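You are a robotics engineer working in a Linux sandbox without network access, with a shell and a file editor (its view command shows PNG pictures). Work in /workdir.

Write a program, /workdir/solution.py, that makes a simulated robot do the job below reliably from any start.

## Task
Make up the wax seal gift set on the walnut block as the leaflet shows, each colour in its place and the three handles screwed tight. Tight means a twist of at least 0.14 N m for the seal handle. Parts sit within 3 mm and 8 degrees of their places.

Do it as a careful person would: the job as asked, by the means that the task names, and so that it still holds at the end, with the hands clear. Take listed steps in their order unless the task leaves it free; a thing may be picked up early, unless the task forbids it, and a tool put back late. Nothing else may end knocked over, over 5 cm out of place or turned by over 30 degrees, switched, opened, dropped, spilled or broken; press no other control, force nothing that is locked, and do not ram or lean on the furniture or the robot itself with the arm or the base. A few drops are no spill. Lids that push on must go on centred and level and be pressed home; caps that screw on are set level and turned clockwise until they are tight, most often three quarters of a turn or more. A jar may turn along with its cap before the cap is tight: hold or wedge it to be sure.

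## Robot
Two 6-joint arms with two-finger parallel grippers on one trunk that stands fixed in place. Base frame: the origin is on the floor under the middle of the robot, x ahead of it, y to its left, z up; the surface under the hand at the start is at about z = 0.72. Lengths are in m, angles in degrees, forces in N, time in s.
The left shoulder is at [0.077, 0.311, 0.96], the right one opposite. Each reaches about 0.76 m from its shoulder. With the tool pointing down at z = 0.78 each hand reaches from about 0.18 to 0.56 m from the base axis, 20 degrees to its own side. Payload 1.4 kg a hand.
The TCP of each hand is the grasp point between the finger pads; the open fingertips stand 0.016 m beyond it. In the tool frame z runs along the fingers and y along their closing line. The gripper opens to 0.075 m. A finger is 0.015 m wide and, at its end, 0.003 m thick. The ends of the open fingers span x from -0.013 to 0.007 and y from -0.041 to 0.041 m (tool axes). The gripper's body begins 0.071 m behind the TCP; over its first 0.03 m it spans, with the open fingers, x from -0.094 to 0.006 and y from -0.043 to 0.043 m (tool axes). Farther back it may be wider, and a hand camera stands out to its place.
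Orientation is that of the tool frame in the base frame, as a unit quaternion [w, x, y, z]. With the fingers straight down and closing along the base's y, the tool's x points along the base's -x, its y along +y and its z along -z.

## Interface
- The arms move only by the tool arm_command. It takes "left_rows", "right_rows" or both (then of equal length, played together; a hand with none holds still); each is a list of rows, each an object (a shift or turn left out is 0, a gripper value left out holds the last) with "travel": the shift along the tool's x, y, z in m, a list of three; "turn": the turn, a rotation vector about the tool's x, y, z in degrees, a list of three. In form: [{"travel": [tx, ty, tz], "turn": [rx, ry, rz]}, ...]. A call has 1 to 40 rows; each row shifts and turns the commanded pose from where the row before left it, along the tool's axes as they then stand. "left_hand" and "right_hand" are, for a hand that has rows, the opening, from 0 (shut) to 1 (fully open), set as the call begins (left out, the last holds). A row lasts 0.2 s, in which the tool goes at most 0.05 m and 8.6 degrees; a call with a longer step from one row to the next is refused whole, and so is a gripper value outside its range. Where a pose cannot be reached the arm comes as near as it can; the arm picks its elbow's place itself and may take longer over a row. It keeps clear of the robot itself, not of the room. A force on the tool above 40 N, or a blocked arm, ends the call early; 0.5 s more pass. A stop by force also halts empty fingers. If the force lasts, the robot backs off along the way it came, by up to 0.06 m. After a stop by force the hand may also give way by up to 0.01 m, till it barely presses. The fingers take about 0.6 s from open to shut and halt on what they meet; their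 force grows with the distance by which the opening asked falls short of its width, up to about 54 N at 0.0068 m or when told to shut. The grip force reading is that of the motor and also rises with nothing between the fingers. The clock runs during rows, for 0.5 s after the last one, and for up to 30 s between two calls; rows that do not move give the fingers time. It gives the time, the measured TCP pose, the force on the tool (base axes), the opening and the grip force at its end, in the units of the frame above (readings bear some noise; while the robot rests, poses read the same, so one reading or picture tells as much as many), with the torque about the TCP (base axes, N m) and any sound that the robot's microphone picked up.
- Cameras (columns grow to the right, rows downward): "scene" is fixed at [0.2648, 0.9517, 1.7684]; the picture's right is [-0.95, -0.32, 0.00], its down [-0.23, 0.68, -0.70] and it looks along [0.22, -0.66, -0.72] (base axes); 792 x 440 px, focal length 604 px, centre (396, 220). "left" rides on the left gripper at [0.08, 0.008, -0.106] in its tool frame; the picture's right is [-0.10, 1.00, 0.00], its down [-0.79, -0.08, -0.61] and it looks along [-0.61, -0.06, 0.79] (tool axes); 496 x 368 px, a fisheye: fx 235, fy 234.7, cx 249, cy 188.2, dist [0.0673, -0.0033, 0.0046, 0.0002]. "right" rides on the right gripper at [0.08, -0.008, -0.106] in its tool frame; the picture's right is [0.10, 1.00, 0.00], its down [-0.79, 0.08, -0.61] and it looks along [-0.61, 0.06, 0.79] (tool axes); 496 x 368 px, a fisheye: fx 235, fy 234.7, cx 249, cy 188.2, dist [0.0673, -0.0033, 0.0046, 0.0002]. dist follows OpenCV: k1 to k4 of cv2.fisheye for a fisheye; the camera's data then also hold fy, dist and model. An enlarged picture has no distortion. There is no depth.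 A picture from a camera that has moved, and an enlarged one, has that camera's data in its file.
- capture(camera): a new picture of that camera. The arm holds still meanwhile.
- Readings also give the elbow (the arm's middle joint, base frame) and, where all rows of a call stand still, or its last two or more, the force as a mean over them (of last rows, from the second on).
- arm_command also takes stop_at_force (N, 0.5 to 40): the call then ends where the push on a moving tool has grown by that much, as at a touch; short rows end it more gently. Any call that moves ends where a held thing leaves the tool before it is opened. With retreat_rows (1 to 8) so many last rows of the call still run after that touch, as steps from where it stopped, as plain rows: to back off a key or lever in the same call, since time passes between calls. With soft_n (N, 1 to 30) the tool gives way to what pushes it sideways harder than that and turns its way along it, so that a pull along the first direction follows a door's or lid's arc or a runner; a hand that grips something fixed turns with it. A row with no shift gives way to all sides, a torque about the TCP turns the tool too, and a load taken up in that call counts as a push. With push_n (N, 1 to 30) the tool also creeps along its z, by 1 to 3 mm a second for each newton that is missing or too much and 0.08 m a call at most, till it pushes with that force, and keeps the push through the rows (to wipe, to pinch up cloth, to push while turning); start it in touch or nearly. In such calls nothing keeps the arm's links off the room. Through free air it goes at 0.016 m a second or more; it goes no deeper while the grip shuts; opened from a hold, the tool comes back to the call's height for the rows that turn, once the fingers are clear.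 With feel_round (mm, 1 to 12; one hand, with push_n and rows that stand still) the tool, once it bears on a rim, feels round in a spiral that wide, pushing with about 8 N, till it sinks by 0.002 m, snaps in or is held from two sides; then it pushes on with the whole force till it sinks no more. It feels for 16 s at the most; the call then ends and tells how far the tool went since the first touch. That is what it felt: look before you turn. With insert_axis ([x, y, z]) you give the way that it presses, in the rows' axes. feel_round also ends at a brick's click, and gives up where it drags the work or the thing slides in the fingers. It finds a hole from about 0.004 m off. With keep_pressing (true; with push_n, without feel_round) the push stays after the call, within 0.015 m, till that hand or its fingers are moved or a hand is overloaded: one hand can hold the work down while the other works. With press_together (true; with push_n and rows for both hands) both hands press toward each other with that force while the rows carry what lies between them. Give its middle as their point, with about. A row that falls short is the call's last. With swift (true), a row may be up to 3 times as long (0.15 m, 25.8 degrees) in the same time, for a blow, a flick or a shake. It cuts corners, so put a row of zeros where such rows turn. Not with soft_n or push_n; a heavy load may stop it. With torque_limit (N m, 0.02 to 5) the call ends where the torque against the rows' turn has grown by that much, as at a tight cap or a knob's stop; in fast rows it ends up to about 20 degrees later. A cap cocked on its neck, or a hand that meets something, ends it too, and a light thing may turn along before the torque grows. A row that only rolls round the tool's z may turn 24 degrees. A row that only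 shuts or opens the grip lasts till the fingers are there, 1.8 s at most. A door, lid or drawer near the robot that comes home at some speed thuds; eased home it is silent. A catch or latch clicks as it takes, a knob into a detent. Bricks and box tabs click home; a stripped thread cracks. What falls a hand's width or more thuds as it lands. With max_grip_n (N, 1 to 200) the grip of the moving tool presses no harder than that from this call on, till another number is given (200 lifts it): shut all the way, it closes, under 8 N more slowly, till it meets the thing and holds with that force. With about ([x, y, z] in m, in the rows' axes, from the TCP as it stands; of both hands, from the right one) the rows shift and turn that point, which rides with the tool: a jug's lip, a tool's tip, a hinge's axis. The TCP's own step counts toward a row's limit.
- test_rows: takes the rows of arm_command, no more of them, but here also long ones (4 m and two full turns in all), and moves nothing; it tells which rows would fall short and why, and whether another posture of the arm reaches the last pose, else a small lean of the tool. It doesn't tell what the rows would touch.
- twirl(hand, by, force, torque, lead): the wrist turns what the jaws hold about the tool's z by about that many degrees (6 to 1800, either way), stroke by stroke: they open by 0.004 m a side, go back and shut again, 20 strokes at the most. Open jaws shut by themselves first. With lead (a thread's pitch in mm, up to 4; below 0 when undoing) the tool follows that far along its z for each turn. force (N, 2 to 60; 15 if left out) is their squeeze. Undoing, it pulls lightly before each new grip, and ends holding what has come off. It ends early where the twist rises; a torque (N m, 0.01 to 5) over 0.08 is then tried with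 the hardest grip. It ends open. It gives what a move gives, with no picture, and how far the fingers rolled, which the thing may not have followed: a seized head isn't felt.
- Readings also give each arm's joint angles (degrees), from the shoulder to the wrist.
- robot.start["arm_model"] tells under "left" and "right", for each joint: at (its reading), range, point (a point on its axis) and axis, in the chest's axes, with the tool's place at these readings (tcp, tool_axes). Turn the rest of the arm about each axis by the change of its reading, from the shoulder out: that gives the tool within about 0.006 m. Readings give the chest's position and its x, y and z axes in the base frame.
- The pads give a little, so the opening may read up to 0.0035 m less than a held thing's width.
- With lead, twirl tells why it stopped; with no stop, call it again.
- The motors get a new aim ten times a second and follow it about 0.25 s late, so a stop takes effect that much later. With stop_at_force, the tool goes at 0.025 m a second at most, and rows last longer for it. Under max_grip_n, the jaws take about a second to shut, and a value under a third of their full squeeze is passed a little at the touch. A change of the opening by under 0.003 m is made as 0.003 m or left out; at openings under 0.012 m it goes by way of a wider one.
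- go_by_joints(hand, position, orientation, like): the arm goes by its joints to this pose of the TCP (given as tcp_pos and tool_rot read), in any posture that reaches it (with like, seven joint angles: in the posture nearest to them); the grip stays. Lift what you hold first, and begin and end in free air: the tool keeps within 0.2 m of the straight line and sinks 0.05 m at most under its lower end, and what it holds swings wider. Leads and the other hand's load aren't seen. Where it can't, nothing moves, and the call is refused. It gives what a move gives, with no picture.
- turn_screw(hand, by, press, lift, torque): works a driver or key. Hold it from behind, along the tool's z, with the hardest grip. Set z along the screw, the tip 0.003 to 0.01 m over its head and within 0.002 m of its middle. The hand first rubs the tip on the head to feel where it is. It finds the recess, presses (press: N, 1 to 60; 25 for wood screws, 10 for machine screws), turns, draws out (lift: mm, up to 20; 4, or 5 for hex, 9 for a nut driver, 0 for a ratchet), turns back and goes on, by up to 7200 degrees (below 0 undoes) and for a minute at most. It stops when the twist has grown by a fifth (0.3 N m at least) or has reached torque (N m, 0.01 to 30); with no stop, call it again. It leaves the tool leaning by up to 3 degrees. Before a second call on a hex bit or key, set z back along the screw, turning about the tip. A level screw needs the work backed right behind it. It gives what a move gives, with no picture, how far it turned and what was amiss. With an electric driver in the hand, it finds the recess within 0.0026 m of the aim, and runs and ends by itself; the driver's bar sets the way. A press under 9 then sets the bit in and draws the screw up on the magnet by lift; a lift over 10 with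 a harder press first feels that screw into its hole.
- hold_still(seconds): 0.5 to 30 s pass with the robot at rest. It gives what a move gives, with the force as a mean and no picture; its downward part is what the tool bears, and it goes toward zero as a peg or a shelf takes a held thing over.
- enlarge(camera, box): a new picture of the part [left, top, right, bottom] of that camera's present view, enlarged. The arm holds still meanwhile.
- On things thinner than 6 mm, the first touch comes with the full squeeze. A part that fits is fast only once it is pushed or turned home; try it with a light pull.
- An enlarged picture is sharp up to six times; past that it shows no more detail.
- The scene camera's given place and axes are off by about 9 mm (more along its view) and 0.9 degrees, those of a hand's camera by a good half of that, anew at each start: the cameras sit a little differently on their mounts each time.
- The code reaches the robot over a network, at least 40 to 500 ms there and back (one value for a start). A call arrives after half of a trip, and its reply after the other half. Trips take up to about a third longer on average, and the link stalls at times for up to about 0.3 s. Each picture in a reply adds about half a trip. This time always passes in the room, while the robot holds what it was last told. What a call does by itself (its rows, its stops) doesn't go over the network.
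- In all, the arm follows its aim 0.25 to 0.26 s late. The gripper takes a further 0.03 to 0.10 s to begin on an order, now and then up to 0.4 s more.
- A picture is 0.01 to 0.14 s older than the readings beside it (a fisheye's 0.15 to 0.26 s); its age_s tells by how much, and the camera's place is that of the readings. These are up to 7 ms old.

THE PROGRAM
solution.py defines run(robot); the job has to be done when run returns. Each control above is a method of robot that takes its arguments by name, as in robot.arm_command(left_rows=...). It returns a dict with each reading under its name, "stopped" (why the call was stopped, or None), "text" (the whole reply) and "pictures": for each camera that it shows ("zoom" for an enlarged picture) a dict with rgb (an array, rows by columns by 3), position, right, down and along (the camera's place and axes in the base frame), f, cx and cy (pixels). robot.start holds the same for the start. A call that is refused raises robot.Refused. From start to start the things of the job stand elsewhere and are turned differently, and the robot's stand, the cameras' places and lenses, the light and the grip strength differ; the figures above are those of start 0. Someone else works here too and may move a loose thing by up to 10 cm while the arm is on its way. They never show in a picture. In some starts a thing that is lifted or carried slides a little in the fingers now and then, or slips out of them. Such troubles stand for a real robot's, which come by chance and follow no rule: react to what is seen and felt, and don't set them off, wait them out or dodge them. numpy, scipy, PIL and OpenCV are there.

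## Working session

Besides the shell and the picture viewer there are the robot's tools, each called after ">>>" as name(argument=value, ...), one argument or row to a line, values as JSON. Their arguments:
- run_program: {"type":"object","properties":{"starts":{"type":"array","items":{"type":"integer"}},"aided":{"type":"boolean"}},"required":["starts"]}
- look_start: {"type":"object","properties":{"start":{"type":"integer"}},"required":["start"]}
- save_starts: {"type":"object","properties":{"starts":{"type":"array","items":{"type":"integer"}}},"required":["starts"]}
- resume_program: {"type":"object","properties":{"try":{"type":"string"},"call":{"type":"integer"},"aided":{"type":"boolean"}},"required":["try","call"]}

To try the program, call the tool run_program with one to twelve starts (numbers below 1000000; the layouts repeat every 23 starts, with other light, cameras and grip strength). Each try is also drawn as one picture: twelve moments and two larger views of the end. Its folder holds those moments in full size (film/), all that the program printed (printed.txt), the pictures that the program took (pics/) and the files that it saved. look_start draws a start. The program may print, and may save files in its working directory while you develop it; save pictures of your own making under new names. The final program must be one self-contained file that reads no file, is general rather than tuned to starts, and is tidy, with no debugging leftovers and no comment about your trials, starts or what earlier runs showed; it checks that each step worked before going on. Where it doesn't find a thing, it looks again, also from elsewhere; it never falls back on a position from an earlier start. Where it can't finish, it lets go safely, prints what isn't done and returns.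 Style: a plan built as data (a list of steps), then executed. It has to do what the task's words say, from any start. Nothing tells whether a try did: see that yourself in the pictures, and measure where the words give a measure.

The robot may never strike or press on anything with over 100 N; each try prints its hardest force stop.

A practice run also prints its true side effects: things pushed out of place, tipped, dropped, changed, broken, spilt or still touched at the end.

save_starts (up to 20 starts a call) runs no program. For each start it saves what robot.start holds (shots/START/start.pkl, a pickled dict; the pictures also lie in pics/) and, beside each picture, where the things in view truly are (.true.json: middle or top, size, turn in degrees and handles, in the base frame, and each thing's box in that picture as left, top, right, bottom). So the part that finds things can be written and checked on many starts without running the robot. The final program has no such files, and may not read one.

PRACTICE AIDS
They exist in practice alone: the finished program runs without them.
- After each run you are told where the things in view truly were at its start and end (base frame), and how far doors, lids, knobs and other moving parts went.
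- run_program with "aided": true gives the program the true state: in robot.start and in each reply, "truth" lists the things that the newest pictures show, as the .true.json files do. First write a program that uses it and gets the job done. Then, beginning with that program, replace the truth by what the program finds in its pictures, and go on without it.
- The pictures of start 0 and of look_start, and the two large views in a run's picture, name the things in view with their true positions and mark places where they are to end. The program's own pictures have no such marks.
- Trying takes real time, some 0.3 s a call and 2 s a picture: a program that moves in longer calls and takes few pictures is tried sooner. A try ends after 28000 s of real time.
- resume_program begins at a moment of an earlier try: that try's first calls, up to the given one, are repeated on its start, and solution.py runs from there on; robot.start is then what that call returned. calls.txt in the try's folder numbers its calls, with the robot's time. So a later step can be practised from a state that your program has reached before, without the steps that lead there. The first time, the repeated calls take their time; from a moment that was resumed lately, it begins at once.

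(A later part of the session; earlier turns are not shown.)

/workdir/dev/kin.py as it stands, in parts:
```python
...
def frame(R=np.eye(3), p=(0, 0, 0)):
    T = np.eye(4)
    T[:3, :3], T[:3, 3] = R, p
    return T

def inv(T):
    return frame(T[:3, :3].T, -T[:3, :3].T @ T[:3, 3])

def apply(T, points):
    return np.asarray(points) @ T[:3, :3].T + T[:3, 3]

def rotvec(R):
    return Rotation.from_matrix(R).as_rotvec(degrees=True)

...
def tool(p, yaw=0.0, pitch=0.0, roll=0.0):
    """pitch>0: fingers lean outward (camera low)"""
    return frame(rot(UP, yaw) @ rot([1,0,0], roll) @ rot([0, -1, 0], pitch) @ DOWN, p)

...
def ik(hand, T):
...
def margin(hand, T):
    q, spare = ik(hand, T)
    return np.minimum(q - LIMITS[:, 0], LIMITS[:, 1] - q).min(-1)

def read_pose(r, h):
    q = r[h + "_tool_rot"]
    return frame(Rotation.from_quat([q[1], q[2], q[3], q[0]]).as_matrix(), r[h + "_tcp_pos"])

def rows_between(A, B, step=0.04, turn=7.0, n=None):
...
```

```bash
cd /workdir/dev && cat > explib.py <<'EOF'
import time, pickle
np.set_printoptions(precision=4,suppress=True,linewidth=200)
class Exp:
    def __init__(s, robot):
        s.robot=robot; s.r=robot.start; s.log=[]; s.t0=time.time()
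    def pose(s,h): return read_pose(s.r,h)
    def cmd(s,**k):
        s.r=s.robot.arm_command(**k); return s.r
    def move(s,h,T,grip=None,fix=0,**k):
        for i in range(1+fix):
            a={h+"_rows":rows_between(s.pose(h),T,k.pop('step',0.04),k.pop('turn',7.0))+[{}]}
            if grip is not None: a[h+"_hand"]=grip
            s.cmd(**a,**k)
        P=s.pose(h)
        print(f"move {h} t={s.r['time_s']} real={time.time()-s.t0:.0f} margin {margin(h,T):.0f} err mm",np.round((P[:3,3]-T[:3,3])*1000,1),"deg",np.round(rotvec(P[:3,:3]@T[:3,:3].T),2),"F",s.r[h+"_contact_force"],"w",s.r[h+"_width"],s.r["stopped"])
    def snap(s,cam,box=None,tag=""):
        r=s.robot.capture(camera=cam) if box is None else s.robot.enlarge(camera=cam,box=[int(b) for b in box])
        p=list(r["pictures"].values())[0]
        s.log.append(dict(tag=tag,cam=cam,pic=p,r={k:v for k,v in s.r.items() if k not in("pictures","truth")},truth=r.get("truth")))
        print("snap",len(s.log),cam,box,tag,f"real={time.time()-s.t0:.0f}")
        return p
    def px(s,cam,P):
        if cam=="scene":
            c=s.robot.start["pictures"]["scene"]; d=np.array(P)-c["position"]
            return np.array([c["cx"],c["cy"]])+c["f"]*np.array([d@c["right"],d@c["down"]])/(d@c["along"])
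        c=s.robot.start["pictures"][cam]
        M=inv(read_pose(s.robot.start,cam))@frame(np.array([c["right"],c["down"],c["along"]]).T,c["position"])
        d=apply(inv(s.pose(cam)@M),P)
        th=np.arctan2(np.hypot(d[0],d[1]),d[2]); k=c["dist"]
        td=th*(1+k[0]*th**2+k[1]*th**4+k[2]*th**6+k[3]*th**8)
        return np.array([c["cx"],c["cy"]])+c["f"]*td*d[:2]/np.hypot(d[0],d[1])
    def zoom(s,cam,P,half,tag=""):
        u,v=s.px(cam,P); hv=half if cam!="scene" else half*440/792
        W,H=(496,368) if cam!="scene" else (792,440)
        u=np.clip(u,half,W-half); v=np.clip(v,hv,H-hv)
        return s.snap(cam,[u-half,v-hv,u+half,v+hv],tag)
    def save(s): pickle.dump(s.log,open("log.pkl","wb"))
EOF
cat > e1.py <<'EOF'
def run(robot):
    e=Exp(robot)
    e.move("left",tool([0.50,0.13,0.86],-20,15))
    e.snap("left"); e.snap("left",[100,0,400,260]); e.zoom("left",[0.515,0.09,0.748],80)
    e.move("left",tool([0.56,0.0,0.84],-28,35))
    e.snap("left"); e.zoom("left",[0.515,-0.04,0.748],80)
    e.move("left",tool([0.53,0.27,0.81],0,10))
    e.snap("left"); e.zoom("left",[0.546,0.237,0.737],45); e.zoom("left",[0.498,0.31,0.736],90)
    e.move("right",tool([0.45,-0.22,0.90],0,0))
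    e.move("right",tool([0.51,-0.16,0.81],10,5))
    e.snap("right"); e.zoom("right",[0.489,-0.151,0.741],45); e.zoom("right",[0.515,-0.085,0.748],80)
    e.move("right",tool([0.62,-0.30,0.81],0,25))
    e.snap("right"); e.zoom("right",[0.61,-0.279,0.741],45); e.zoom("right",[0.631,-0.363,0.732],45); e.zoom("right",[0.56,-0.25,0.735],80)
    e.move("right",tool([0.44,-0.16,0.82],60,0))
    e.snap("right"); e.zoom("right",[0.389,-0.137,0.738],80)
    e.move("right",tool([0.42,-0.15,0.90],0,0))
    e.move("left",tool([0.45,0.15,0.90],0,0))
    e.move("left",tool([0.42,0.03,0.90],-90,50))
    e.snap("left"); e.snap("left",[100,0,400,260]); e.snap("right")
    e.zoom("scene",[0.42,-0.15,0.98],130); e.zoom("scene",[0.42,0.1,0.95],130)
    e.save()
EOF
cat > mk.sh <<'EOF'
#!/bin/bash
cd /workdir/dev; cat "$@" > ../solution.py
EOF
chmod +x mk.sh; ./mk.sh kin.py explib.py e1.py; python3 - <<'EOF'
from kin import *
for h,T in [("left",tool([0.50,0.13,0.86],-20,15)),("left",tool([0.56,0.0,0.84],-28,35)),("left",tool([0.53,0.27,0.81],0,10)),("right",tool([0.51,-0.16,0.81],10,5)),("right",tool([0.62,-0.30,0.81],0,25)),("right",tool([0.44,-0.16,0.82],60,0)),("left",tool([0.42,0.03,0.90],-90,50))]:
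    print(margin(h,T), ik(h,T)[0].round())
EOF
```

```text
37.247618597107106 [-21.  44.  70.  51.   0.  -1.]
41.26587768507443 [-31.  54.  61.  29.   2.  -3.]
37.080050373533595 [-4. 52. 67. 51.  1. -3.]
26.772187558484447 [17. 59. 55. 61. -1.  7.]
33.19477008018493 [ 0. 61. 53. 41.  0.  0.]
32.49627058697237 [ 24.  44.  80.  56.   0. -36.]
44.20874206425507 [-25.  25. 101.  27. -44.  54.]
```

>>> run_program(
  starts=[1],
)

```text
start 1: the program ran to its end; ended at 29 s after 32 calls; force stops 0; side effects: none; picture: runs/005_start1/film.png
truly, at the start (base frame, m): square seal die middle [0.631, -0.363, 0.732], turned 136.0 degrees; hexagonal seal die middle [0.61, -0.279, 0.741], turned 50.0 degrees; triangular seal die middle [0.489, -0.151, 0.741], turned 179.0 degrees; sealing wax stick middle [0.498, 0.31, 0.736], turned -87.0 degrees; sealing wax stick middle [0.562, 0.378, 0.736], turned -173.0 degrees; sealing wax stick middle [0.442, 0.223, 0.736], turned -170.0 degrees; sealing wax stick middle [0.378, 0.399, 0.727], turned -4.0 degrees; tea light middle [0.546, 0.237, 0.737], turned 45.0 degrees; seal handle middle [0.389, -0.137, 0.738], turned 148.0 degrees; seal handle middle [0.377, -0.281, 0.734], turned -155.0 degrees; seal handle middle [0.499, -0.348, 0.738], turned -130.0 degrees; folded blue t-shirt middle [0.29, -0.747, 0.751], turned -89.0 degrees; round stamp middle [0.46, -0.67, 0.736], turned -90.0 degrees; walnut gift block middle [0.515, 0.025, 0.738], turned -90.0 degrees; seal set kit board middle [0.515, 0.025, 0.732], turned -90.0 degrees; folded blue t-shirt middle [0.294, -0.754, 0.73], turned -91.0 degrees
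truly, at the end (base frame, m): square seal die middle [0.631, -0.363, 0.732], turned 136.0 degrees; hexagonal seal die middle [0.61, -0.279, 0.741], turned 50.0 degrees; triangular seal die middle [0.489, -0.151, 0.741], turned 179.0 degrees; sealing wax stick middle [0.498, 0.31, 0.736], turned -87.0 degrees; sealing wax stick middle [0.562, 0.378, 0.736], turned -173.0 degrees; sealing wax stick middle [0.442, 0.223, 0.736], turned -170.0 degrees; sealing wax stick middle [0.378, 0.399, 0.727], turned -4.0 degrees; tea light middle [0.546, 0.237, 0.737], turned 45.0 degrees; seal handle middle [0.389, -0.137, 0.738], turned 148.0 degrees; seal handle middle [0.377, -0.281, 0.734], turned -155.0 degrees; seal handle middle [0.499, -0.348, 0.738], turned -130.0 degrees; walnut gift block middle [0.515, 0.025, 0.738], turned -90.0 degrees; seal set kit board middle [0.515, 0.025, 0.732], turned -90.0 degrees
 [-0.9, 0.6, 0.9] w 0.0749 None
snap 6 left None  real=12
snap 7 left [np.float64(165.80469662774186), np.float64(88.33361932556619), np.float64(255.80469662774186), np.float64(178.3336193255662)]  real=12
snap 8 left [np.float64(210.17938677236447), np.float64(0.0), np.float64(390.17938677236447), np.float64(180.0)]  real=13
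move right t=10.6 real=16 margin 17 err mm [ 0.9  1.3 -0.3] deg [ 0.46 -0.23  0.46] F [-1.8, -0.5, -0.6] w 0.0749 None
move right t=12.2 real=17 margin 27 err mm [-2.4 -0.9  1.5] deg [-0.1   0.39 -0.59] F [-3.5, -1.0, 0.7] w 0.0749 None
snap 9 right None  real=18
snap 10 right [np.float64(223.5965790146397), np.float64(63.76200754575085), np.float64(313.5965790146397), np.float64(153.76200754575086)]  real=19
snap 11 right [np.float64(251.44928296212083), np.float64(79.8125414326397), np.float64(411.44928296212083), np.float64(239.8125414326397)]  real=20
move right t=14.8 real=21 margin 33 err mm [ 0.8 -1.4 -1.6] deg [-0.67 -0.07 -0.15] F [3.9, -0.2, -0.5] w 0.0749 None
snap 12 right None  real=22
snap 13 right [np.float64(242.62582486081237), np.float64(49.85733427975144), np.float64(332.6258248608124), np.float64(139.85733427975146)]  real=23
snap 14 right [np.float64(130.65135148731724), np.float64(53.79954267924579), np.float64(220.65135148731724), np.float64(143.7995426792458)]  real=24
snap 15 right [np.float64(271.369167875156), np.float64(0.0), np.float64(431.369167875156), np.float64(160.0)]  real=24
move right t=18.6 real=27 margin 32 err mm [ 0.  -0.6 -0.3] deg [ 0.61  0.09 -0.1 ] F [-1.7, -0.1, -0.6] w 0.0749 None
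snap 16 right None  real=28
snap 17 right [np.float64(232.83239254237685), np.float64(47.78689764782311), np.float64(392.83239254237685), np.float64(207.7868976478231)]  real=28
move right t=21.7 real=30 margin 18 err mm [-0.1  0.8 -0.6] deg [-0.23  0.    0.8 ] F [-0.5, 0.4, -1.6] w 0.0749 None
move left t=23.6 real=32 margin 13 err mm [-1.   0.2 -2.3] deg [ 0.11  0.11 -0.46] F [-3.3, 2.4, -1.0] w 0.0749 None
move left t=27.5 real=35 margin 44 err mm [-0.3  0.5  2.9] deg [ 0.31 -0.05  0.65] F [-1.2, 1.3, 0.1] w 0.0749 None
snap 18 left None  real=36
snap 19 left [100, 0, 400, 260]  real=37
snap 20 right None  real=38
snap 21 scene [np.float64(346.72215350532565), np.float64(83.78195063472393), np.float64(606.7221535053257), np.float64(228.22639507916838)]  real=39
snap 22 scene [np.float64(255.79371558724762), np.float64(139.54300438088694), np.float64(515.7937155872476), np.float64(283.9874488253314)]  real=39
```

```bash
cd /workdir; d=$(ls -d runs/* | tail -1); ls $d $d/pics; cat $d/printed.txt
```

```text
runs/005_start1:
calls.txt
film
film.png
log.pkl
pics
printed.txt
solution.py

runs/005_start1/pics:
000_left.json
000_left.png
000_right.json
000_right.png
000_scene.json
000_scene.png
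002_left.json
002_left.png
003_zoom.json
003_zoom.png
004_zoom.json
004_zoom.png
006_left.json
006_left.png
007_zoom.json
007_zoom.png
010_left.json
010_left.png
011_zoom.json
011_zoom.png
012_zoom.json
012_zoom.png
016_right.json
016_right.png
017_zoom.json
017_zoom.png
018_zoom.json
018_zoom.png
020_right.json
020_right.png
021_zoom.json
021_zoom.png
022_zoom.json
022_zoom.png
023_zoom.json
023_zoom.png
026_right.json
026_right.png
027_zoom.json
027_zoom.png
032_left.json
032_left.png
033_zoom.json
033_zoom.png
034_right.json
034_right.png
035_zoom.json
035_zoom.png
036_zoom.json
036_zoom.png
move left t=1.8 real=2 margin 37 err mm [-1.6  1.5 -0.1] deg [0.09 0.17 0.15] F [-3.6, 0.5, -0.7] w 0.0749 None
snap 1 left None  real=3
snap 2 left [100, 0, 400, 260]  real=4
snap 3 left [np.float64(136.38924733460496), np.float64(37.89530456462502), np.float64(296.389247334605), np.float64(197.895304564625)]  real=5
move left t=4.2 real=6 margin 41 err mm [-1.3 -1.1  0.2] deg [-0.26  0.25 -0.27] F [-3.9, 1.9, 0.1] w 0.0749 None
snap 4 left None  real=8
snap 5 left [np.float64(83.17249901874152), np.float64(0.0), np.float64(243.17249901874152), np.float64(160.0)]  real=8
move left t=7.0 real=10 margin 37 err mm [ 3.3 -0.2  1.2] deg [ 0.06 -0.55  0.58] F [-0.9, 0.6, 0.9] w 0.0749 None
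snap 6 left None  real=12
snap 7 left [np.float64(165.80469662774186), np.float64(88.33361932556619), np.float64(255.80469662774186), np.float64(178.3336193255662)]  real=12
snap 8 left [np.float64(210.17938677236447), np.float64(0.0), np.float64(390.17938677236447), np.float64(180.0)]  real=13
move right t=10.6 real=16 margin 17 err mm [ 0.9  1.3 -0.3] deg [ 0.46 -0.23  0.46] F [-1.8, -0.5, -0.6] w 0.0749 None
move right t=12.2 real=17 margin 27 err mm [-2.4 -0.9  1.5] deg [-0.1   0.39 -0.59] F [-3.5, -1.0, 0.7] w 0.0749 None
snap 9 right None  real=18
snap 10 right [np.float64(223.5965790146397), np.float64(63.76200754575085), np.float64(313.5965790146397), np.float64(153.76200754575086)]  real=19
snap 11 right [np.float64(251.44928296212083), np.float64(79.8125414326397), np.float64(411.44928296212083), np.float64(239.8125414326397)]  real=20
move right t=14.8 real=21 margin 33 err mm [ 0.8 -1.4 -1.6] deg [-0.67 -0.07 -0.15] F [3.9, -0.2, -0.5] w 0.0749 None
snap 12 right None  real=22
snap 13 right [np.float64(242.62582486081237), np.float64(49.85733427975144), np.float64(332.6258248608124), np.float64(139.85733427975146)]  real=23
snap 14 right [np.float64(130.65135148731724), np.float64(53.79954267924579), np.float64(220.65135148731724), np.float64(143.7995426792458)]  real=24
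snap 15 right [np.float64(271.369167875156), np.float64(0.0), np.float64(431.369167875156), np.float64(160.0)]  real=24
move right t=18.6 real=27 margin 32 err mm [ 0.  -0.6 -0.3] deg [ 0.61  0.09 -0.1 ] F [-1.7, -0.1, -0.6] w 0.0749 None
snap 16 right None  real=28
snap 17 right [np.float64(232.83239254237685), np.float64(47.78689764782311), np.float64(392.83239254237685), np.float64(207.7868976478231)]  real=28
move right t=21.7 real=30 margin 18 err mm [-0.1  0.8 -0.6] deg [-0.23  0.    0.8 ] F [-0.5, 0.4, -1.6] w 0.0749 None
move left t=23.6 real=32 margin 13 err mm [-1.   0.2 -2.3] deg [ 0.11  0.11 -0.46] F [-3.3, 2.4, -1.0] w 0.0749 None
move left t=27.5 real=35 margin 44 err mm [-0.3  0.5  2.9] deg [ 0.31 -0.05  0.65] F [-1.2, 1.3, 0.1] w 0.0749 None
snap 18 left None  real=36
snap 19 left [100, 0, 400, 260]  real=37
snap 20 right None  real=38
snap 21 scene [np.float64(346.72215350532565), np.float64(83.78195063472393), np.float64(606.7221535053257), np.float64(228.22639507916838)]  real=39
snap 22 scene [np.float64(255.79371558724762), np.float64(139.54300438088694), np.float64(515.7937155872476), np.float64(283.9874488253314)]  real=39
```

```bash
cd /workdir/dev; cat > mont.py <<'EOF'
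import sys
from PIL import Image, ImageDraw
def mont(files,out='/tmp/m.png',cols=3,w=None):
    ims=[Image.open(f).convert('RGB') if isinstance(f,str) else Image.fromarray(f) for f in files]
    if w: ims=[i.resize((w,int(i.height*w/i.width)),Image.LANCZOS) for i in ims]
    W=max(i.width for i in ims); H=max(i.height for i in ims)
    cols=min(cols,len(ims)); rows=(len(ims)+cols-1)//cols
    m=Image.new('RGB',(W*cols,H*rows))
    for k,i in enumerate(ims):
        m.paste(i,((k%cols)*W,(k//cols)*H))
        ImageDraw.Draw(m).text(((k%cols)*W+3,(k//cols)*H+3),files[k].split('/')[-1] if isinstance(files[k],str) else str(k),fill=(255,255,0))
    m.save(out)
if __name__=='__main__':
    import glob
    d=glob.glob(f'/workdir/runs/{int(sys.argv[1]):03d}_*')[0]
    fs=[]
    for a in sys.argv[2].split(','):
        fs+=sorted(glob.glob(f'{d}/pics/{int(a):03d}_*.png'))
    mont(fs,cols=int(sys.argv[3]) if len(sys.argv)>3 else 3,w=int(sys.argv[4]) if len(sys.argv)>4 else None,out=sys.argv[5] if len(sys.argv)>5 else '/tmp/m.png')
EOF
python3 mont.py 5 2,3,4,7,11,12,17,18,21; python3 mont.py 5 22,23,27,32,33,34 3 496 /tmp/m2.png
```

```text
(no output)
```

View /tmp/m.png

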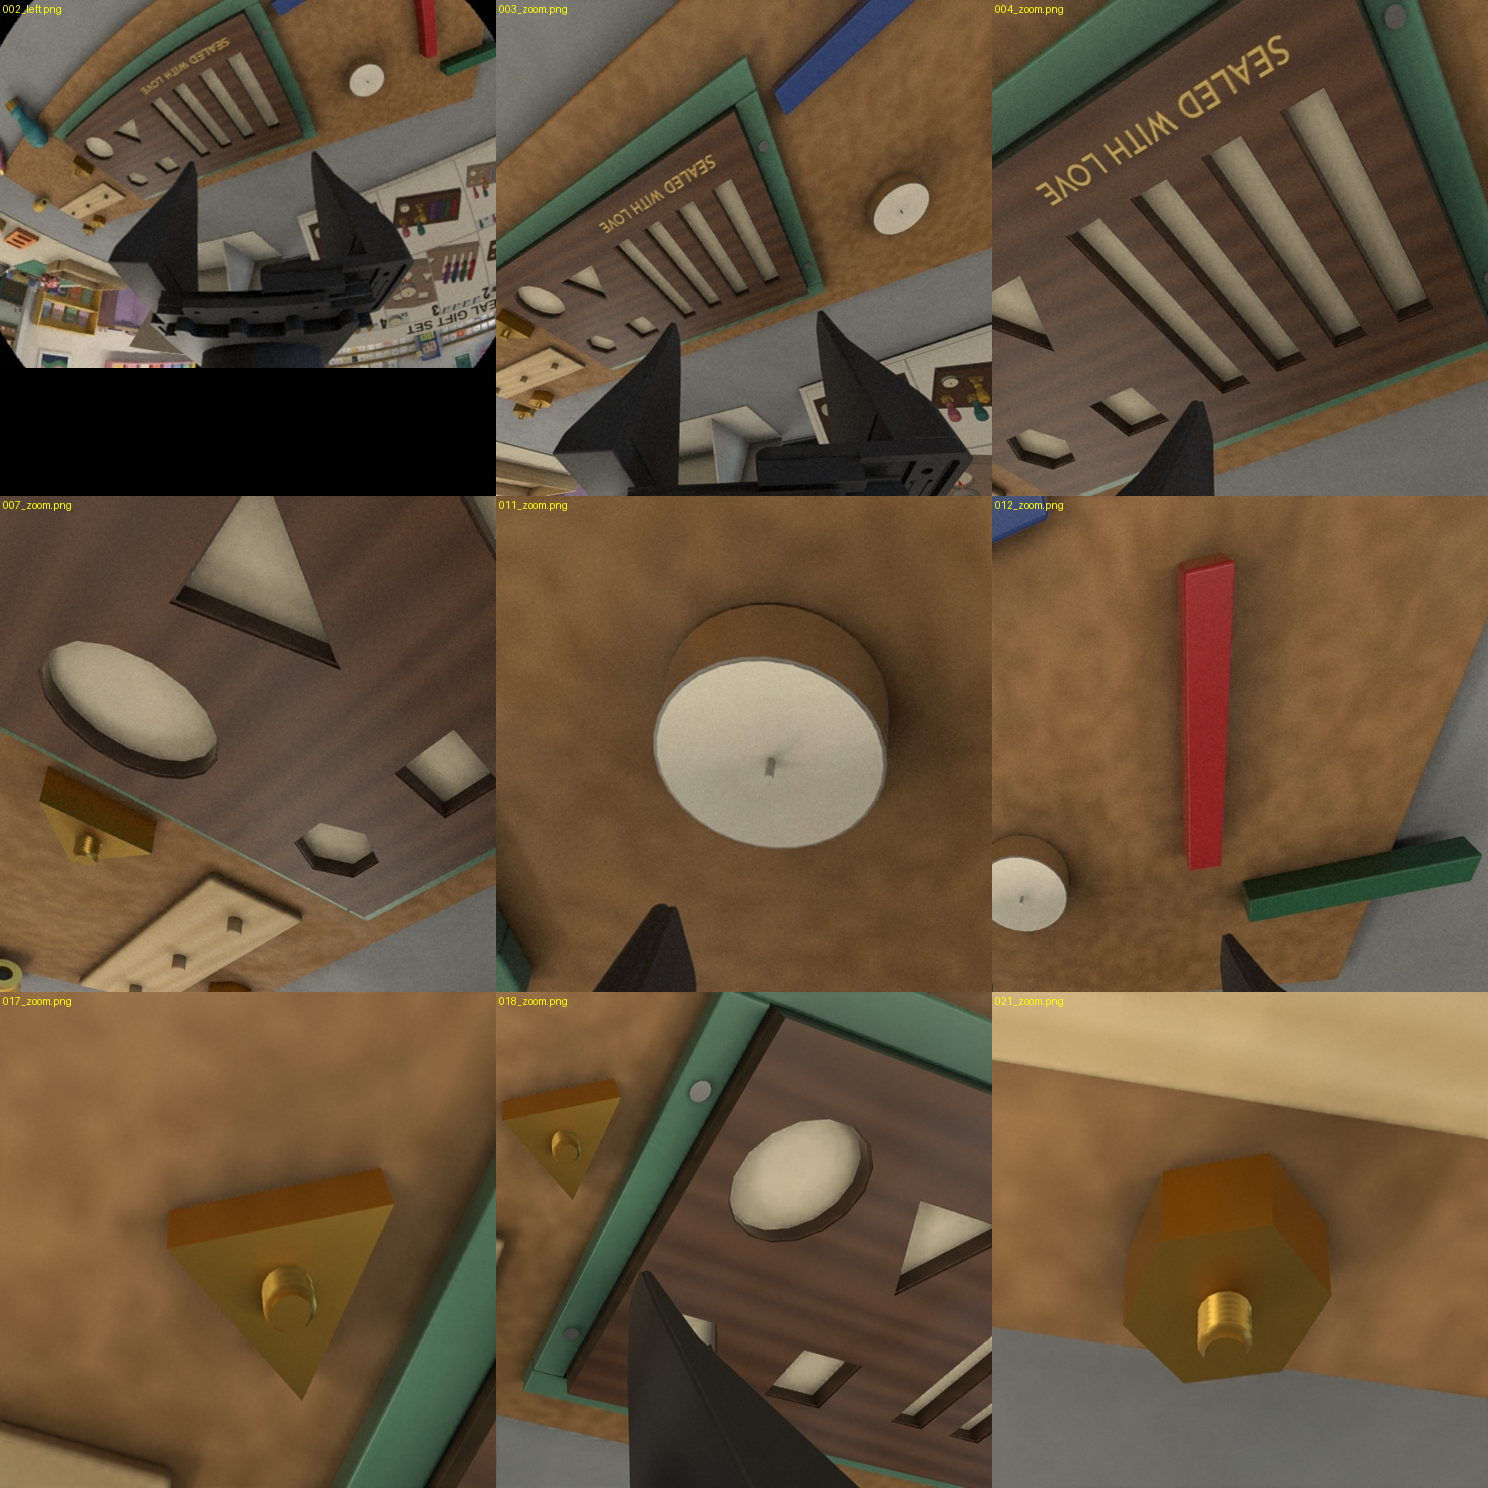

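View /tmp/m2.png

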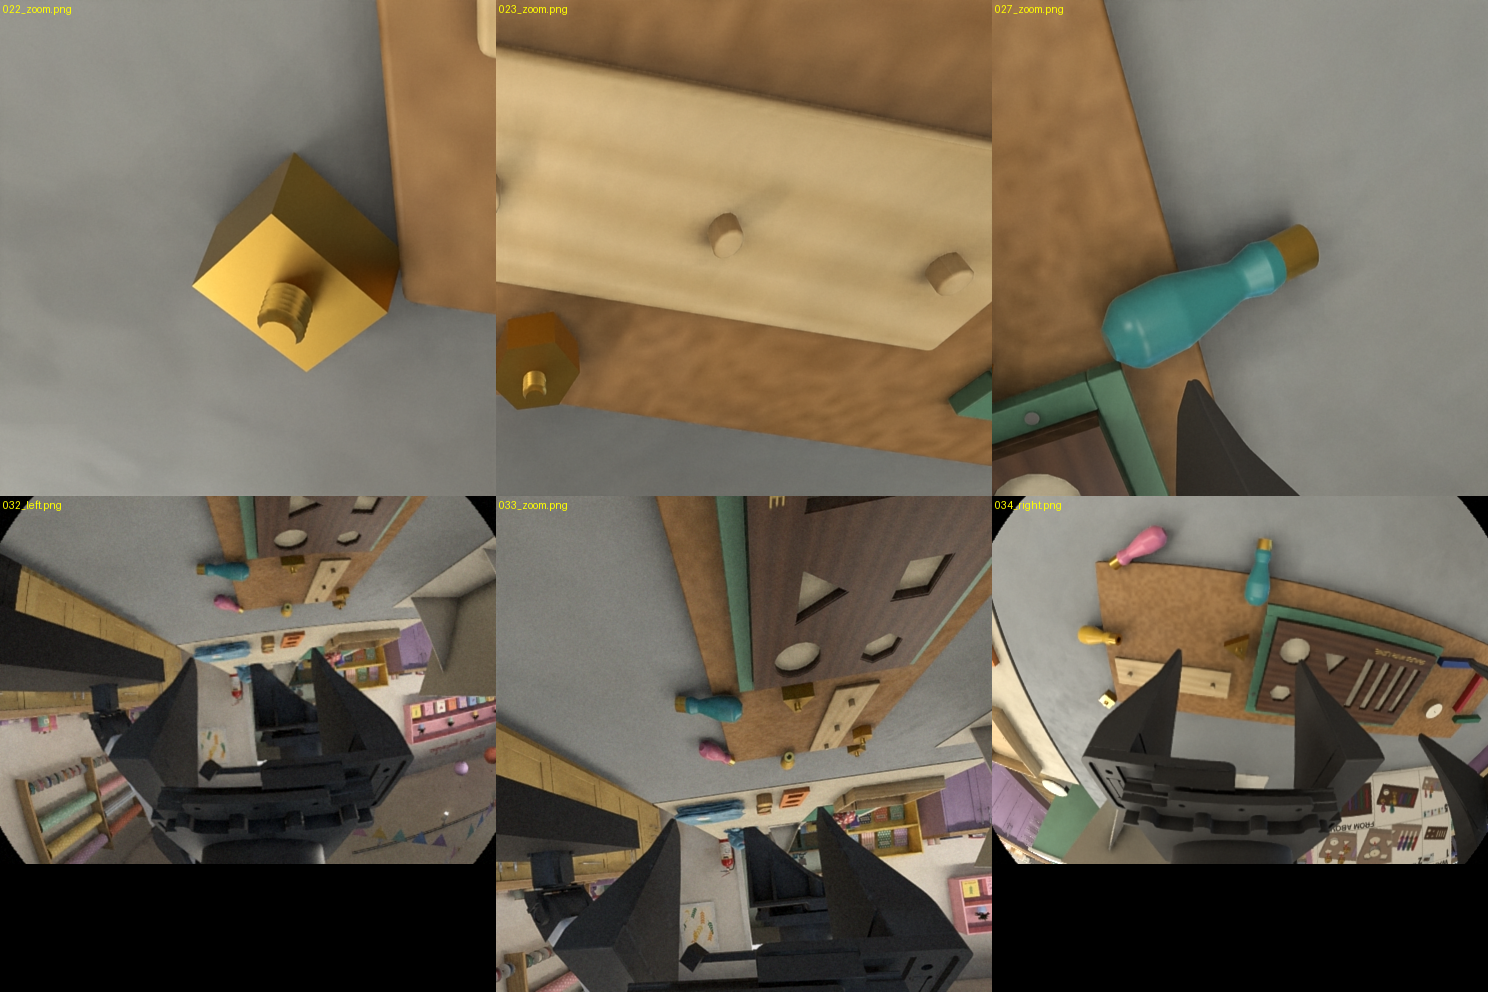

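```bash
cd /workdir/dev; python3 mont.py 5 35,36 2
```

```text
(no output)
```

View /tmp/m.png

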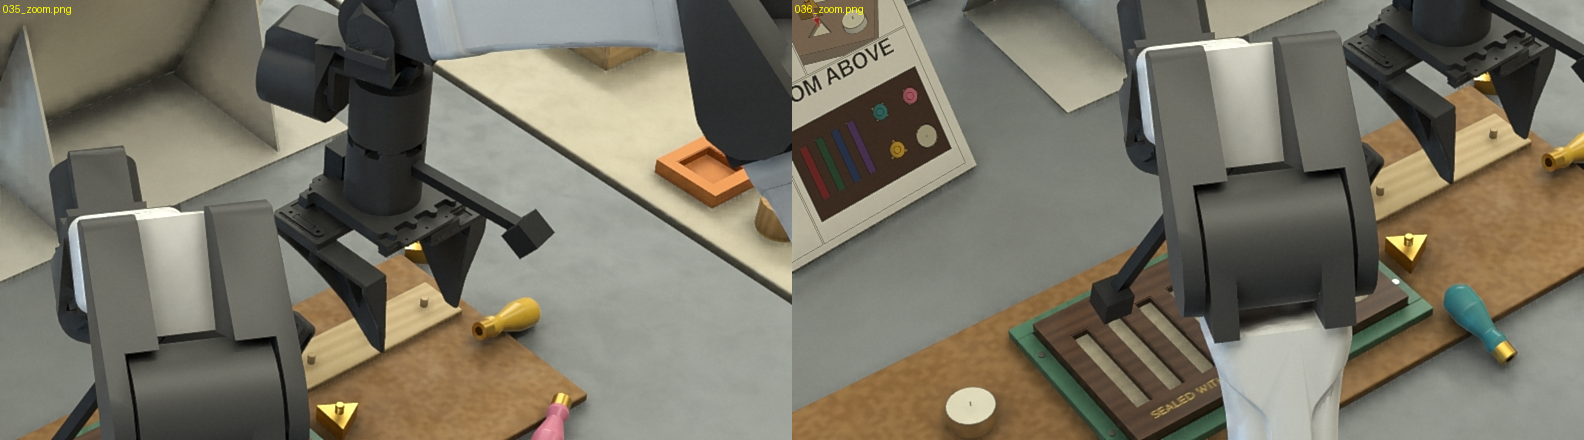

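```bash
cd /workdir/dev && sed -i 's/print("snap",len(s.log),cam,box,tag,f"real={time.time()-s.t0:.0f}")/pass/' explib.py && cat > e2.py <<'EOF'
def run(robot):
    e=Exp(robot)
    B=np.array([0.515,-0.075,0.748])
    e.move("right",tool([0.47,-0.12,0.90],0,10))
    e.snap("right",[90,0,410,300],"blockall")
    e.move("right",tool([0.54,-0.13,0.80],0,15))
    e.snap("right",[90,0,410,300],"b");e.zoom("right",B+[-0.03,-0.06,0],80,"b");e.zoom("right",B+[0.035,-0.06,0],60,"b")
    e.move("right",tool([0.53,-0.02,0.80],0,20))
    e.snap("right",[90,0,410,300],"b");e.zoom("right",B+[0,0.06,0],100,"b")
    e.move("right",tool([0.51,-0.05,0.80],90,20))
    e.snap("right",[90,0,410,300],"b");e.zoom("right",B+[0,-0.06,0],100,"b")
    e.move("right",tool([0.51,0.04,0.80],90,20))
    e.snap("right",[90,0,410,300],"b");e.zoom("right",B+[0,0.06,0],100,"b")
    e.move("right",tool([0.49,-0.15,0.82],0,10))
    e.move("right",tool([0.50,-0.17,0.80],-70,5))
    e.snap("right",[90,0,410,300],"b");e.zoom("right",B+[0,-0.06,0],100,"b")
    e.move("right",tool([0.40,-0.157,0.79],0,5))
    e.zoom("right",[0.377,-0.157,0.732],42,"tri")
    e.move("right",tool([0.40,-0.157,0.78],0,35))
    e.zoom("right",[0.377,-0.157,0.732],42,"tri")
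    e.move("right",tool([0.34,-0.133,0.80],0,0))
    e.zoom("right",[0.289,-0.133,0.732],70,"handle")
    e.move("right",tool([0.32,-0.10,0.79],45,0))
    e.zoom("right",[0.289,-0.133,0.732],70,"handle")
    e.move("right",tool([0.31,-0.15,0.79],-45,0))
    e.zoom("right",[0.289,-0.133,0.732],70,"handle")
    e.move("right",tool([0.47,-0.282,0.80],0,5))
    e.zoom("right",[0.446,-0.282,0.741],42,"hex")
    e.move("right",tool([0.47,-0.282,0.79],0,35))
    e.zoom("right",[0.446,-0.282,0.741],42,"hex")
    e.move("right",tool([0.50,-0.426,0.80],0,5))
    e.zoom("right",[0.482,-0.426,0.741],42,"sq")
    e.move("right",tool([0.50,-0.426,0.79],0,35))
    e.zoom("right",[0.482,-0.426,0.741],42,"sq")
    # hand seen by the other hand
    e.move("right",tool([0.36,-0.12,0.88],0,0))
    e.move("left",tool([0.40,0.25,0.92],0,0))
    e.move("left",tool([0.38,0.06,0.99],-90,30))
    e.zoom("left",[0.36,-0.12,0.95],110,"handside")
    e.zoom("left",[0.36,-0.12,0.89],42,"handside")
    e.move("right",tool([0.40,-0.12,0.88],-90,0))
    e.zoom("left",[0.40,-0.12,0.93],110,"handfront")
    e.zoom("left",[0.40,-0.12,0.89],50,"handfront")
    for g in (1,0.5,0.17,0):
        e.cmd(right_rows=[{}]*4,right_hand=g); print(g,e.r["right_width"],e.r["right_finger_force"])
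        e.snap("right",[149,120,349,320],"own%s"%g)
    e.zoom("left",[0.40,-0.12,0.89],50,"handfront")
    e.save()
EOF
./mk.sh kin.py explib.py e2.py
```

```text
(no output)
```

>>> run_program(
  starts=[4],
)

```text
start 4: the program ran to its end; ended at 62 s after 54 calls; force stops 0; side effects: none; picture: runs/006_start4/film.png
truly, at the start (base frame, m): square seal die middle [0.482, -0.426, 0.741], turned 67.0 degrees; hexagonal seal die middle [0.446, -0.282, 0.741], turned 125.0 degrees; triangular seal die middle [0.377, -0.157, 0.732], turned 87.0 degrees; sealing wax stick middle [0.371, 0.113, 0.726], turned -5.0 degrees; sealing wax stick middle [0.49, 0.132, 0.736], turned 83.0 degrees; sealing wax stick middle [0.627, 0.231, 0.736], turned -16.0 degrees; sealing wax stick middle [0.427, 0.31, 0.727], turned 95.0 degrees; tea light middle [0.531, 0.318, 0.728], turned -30.0 degrees; seal handle middle [0.663, -0.263, 0.732], turned 16.0 degrees; seal handle middle [0.289, -0.133, 0.732], turned 43.0 degrees; seal handle middle [0.54, -0.317, 0.747], turned -76.0 degrees; walnut gift block middle [0.515, -0.075, 0.738], turned -90.0 degrees; seal set kit board middle [0.515, -0.075, 0.732], turned -90.0 degrees; embossing roller carrier plate middle [0.66, 0.715, 0.865], slid to 0.0 (shut 0.0, open 0.25)
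truly, at the end (base frame, m): square seal die middle [0.482, -0.426, 0.741], turned 67.0 degrees; hexagonal seal die middle [0.446, -0.282, 0.741], turned 125.0 degrees; triangular seal die middle [0.377, -0.157, 0.732], turned 87.0 degrees; sealing wax stick middle [0.371, 0.113, 0.726], turned -5.0 degrees; sealing wax stick middle [0.49, 0.132, 0.736], turned 83.0 degrees; sealing wax stick middle [0.627, 0.231, 0.736], turned -16.0 degrees; sealing wax stick middle [0.427, 0.31, 0.727], turned 95.0 degrees; tea light middle [0.531, 0.318, 0.728], turned -30.0 degrees; seal handle middle [0.663, -0.263, 0.732], turned 16.0 degrees; seal handle middle [0.289, -0.133, 0.732], turned 43.0 degrees; seal handle middle [0.54, -0.317, 0.747], turned -76.0 degrees; walnut gift block middle [0.515, -0.075, 0.738], turned -90.0 degrees; seal set kit board middle [0.515, -0.075, 0.732], turned -90.0 degrees
truly, parts that move: embossing roller carrier plate slides from 0 (shut) to 250 (open) mm: 0 at the start, 0 to 0 on the way, 0 at the end
move right t=2.0 real=2 margin 24 err mm [-0.6  0.2  0.5] deg [0.33 0.02 0.14] F [-4.2, -1.4, -0.2] w 0.075 None
move right t=4.0 real=5 margin 38 err mm [0.1 0.1 0.4] deg [-0.3   0.3  -0.39] F [-4.3, -2.0, 0.5] w 0.075 None
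move right t=6.1 real=9 margin 24 err mm [ 0.9 -0.8  0.7] deg [ 0.26 -0.62  0.51] F [-4.7, -3.4, 0.7] w 0.075 None
move right t=10.1 real=13 margin 33 err mm [ 0.1 -0.6  0. ] deg [-0.22 -0.29 -0.71] F [-1.0, -1.6, 0.2] w 0.075 None
move right t=11.8 real=17 margin -6 err mm [ -2.  -17.4   0.4] deg [0.03 0.09 0.43] F [-0.6, -0.1, 0.8] w 0.075 None
move right t=15.7 real=22 margin 38 err mm [-0.4 -1.1 -2.3] deg [-0.11  0.24 -0.01] F [-0.6, 0.0, -0.5] w 0.075 None
move right t=18.8 real=25 margin 32 err mm [ 1.1 -0.9  2. ] deg [-0.47 -0.25  0.4 ] F [-0.9, -0.6, 1.0] w 0.075 None
move right t=22.2 real=29 margin 50 err mm [-1.8  0.9 -0.9] deg [-0.08  0.76 -0.81] F [1.5, 1.5, -0.2] w 0.075 None
move right t=24.4 real=31 margin 42 err mm [-0.7  0.7 -0.2] deg [0.62 0.09 0.32] F [1.1, -0.4, -2.5] w 0.075 None
move right t=26.5 real=34 margin 47 err mm [ 1.8 -0.7  0.6] deg [-0.46 -0.92  0.  ] F [-2.7, -1.4, 0.0] w 0.075 None
move right t=29.0 real=37 margin 48 err mm [-0.8  0.9  1.1] deg [ 0.17  0.19 -0.44] F [-1.9, -1.0, 0.3] w 0.075 None
move right t=32.8 real=41 margin 50 err mm [-0.8 -1.  -1.8] deg [-0.14  0.55  1.1 ] F [2.2, 0.2, -0.1] w 0.075 None
move right t=35.2 real=45 margin 42 err mm [ 0.4 -1.6  2.6] deg [-0.08 -0.62 -0.69] F [-3.5, 0.5, -0.2] w 0.075 None
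move right t=37.3 real=47 margin 50 err mm [-1.7  0.3 -2.3] deg [0.11 0.56 0.03] F [2.6, -0.5, -0.8] w 0.075 None
move right t=39.4 real=49 margin 32 err mm [ 1.1 -0.2  2.7] deg [ 0.24 -0.84 -0.33] F [-4.7, 0.7, 0.1] w 0.075 None
move right t=41.5 real=52 margin 65 err mm [-1.6 -0.2 -3.3] deg [-0.03  0.92  0.47] F [2.4, -0.2, -0.5] w 0.075 None
move right t=44.4 real=55 margin 28 err mm [ 1.8 -0.5  1. ] deg [-0.11 -0.69  0.46] F [-2.4, -1.2, -0.1] w 0.075 None
move left t=46.5 real=57 margin 20 err mm [-2.4 -0.9  0.8] deg [-0.23  0.11 -0.34] F [-3.0, 0.3, -0.8] w 0.075 None
move left t=50.1 real=60 margin 25 err mm [ 3.6  0.3 -1.9] deg [ 0.24 -0.15  0.38] F [1.5, -1.6, 0.9] w 0.075 None
move right t=54.0 real=65 margin 6 err mm [-1.8 -0.3 -2.6] deg [-0.08  0.41 -0.  ] F [2.3, 1.2, -0.6] w 0.075 None
1 0.075 0.1
0.5 0.0381 0.0
0.17 0.013 0.2
0 0.0 43.2
```

```bash
cd /workdir/dev; cat > ml.py <<'EOF'
import sys,glob,pickle
from mont import mont
def load(n,k=0):
    d=sorted(glob.glob(f'/workdir/runs/{int(n):03d}_*'))[k]
    return pickle.load(open(d+'/log.pkl','rb'))
if __name__=='__main__':
    L=load(sys.argv[1])
    idx=[int(a) for a in sys.argv[2].split(',')]
    mont([L[i]['pic']['rgb'] for i in idx],cols=int(sys.argv[3]) if len(sys.argv)>3 else 3,w=int(sys.argv[4]) if len(sys.argv)>4 else None,out=sys.argv[5] if len(sys.argv)>5 else '/tmp/m.png')
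EOF
python3 -c "
from ml import *
print([(i,l['tag']) for i,l in enumerate(load(6))])"; python3 ml.py 6 0,1,2,6,8,10 3; python3 ml.py 6 21,22,23,24,25,26,27,28,29 3 496 /tmp/m2.png
```

```text
[(0, 'blockall'), (1, 'b'), (2, 'b'), (3, 'b'), (4, 'b'), (5, 'b'), (6, 'b'), (7, 'b'), (8, 'b'), (9, 'b'), (10, 'b'), (11, 'b'), (12, 'tri'), (13, 'tri'), (14, 'handle'), (15, 'handle'), (16, 'handle'), (17, 'hex'), (18, 'hex'), (19, 'sq'), (20, 'sq'), (21, 'handside'), (22, 'handside'), (23, 'handfront'), (24, 'handfront'), (25, 'own1'), (26, 'own0.5'), (27, 'own0.17'), (28, 'own0'), (29, 'handfront')]
```

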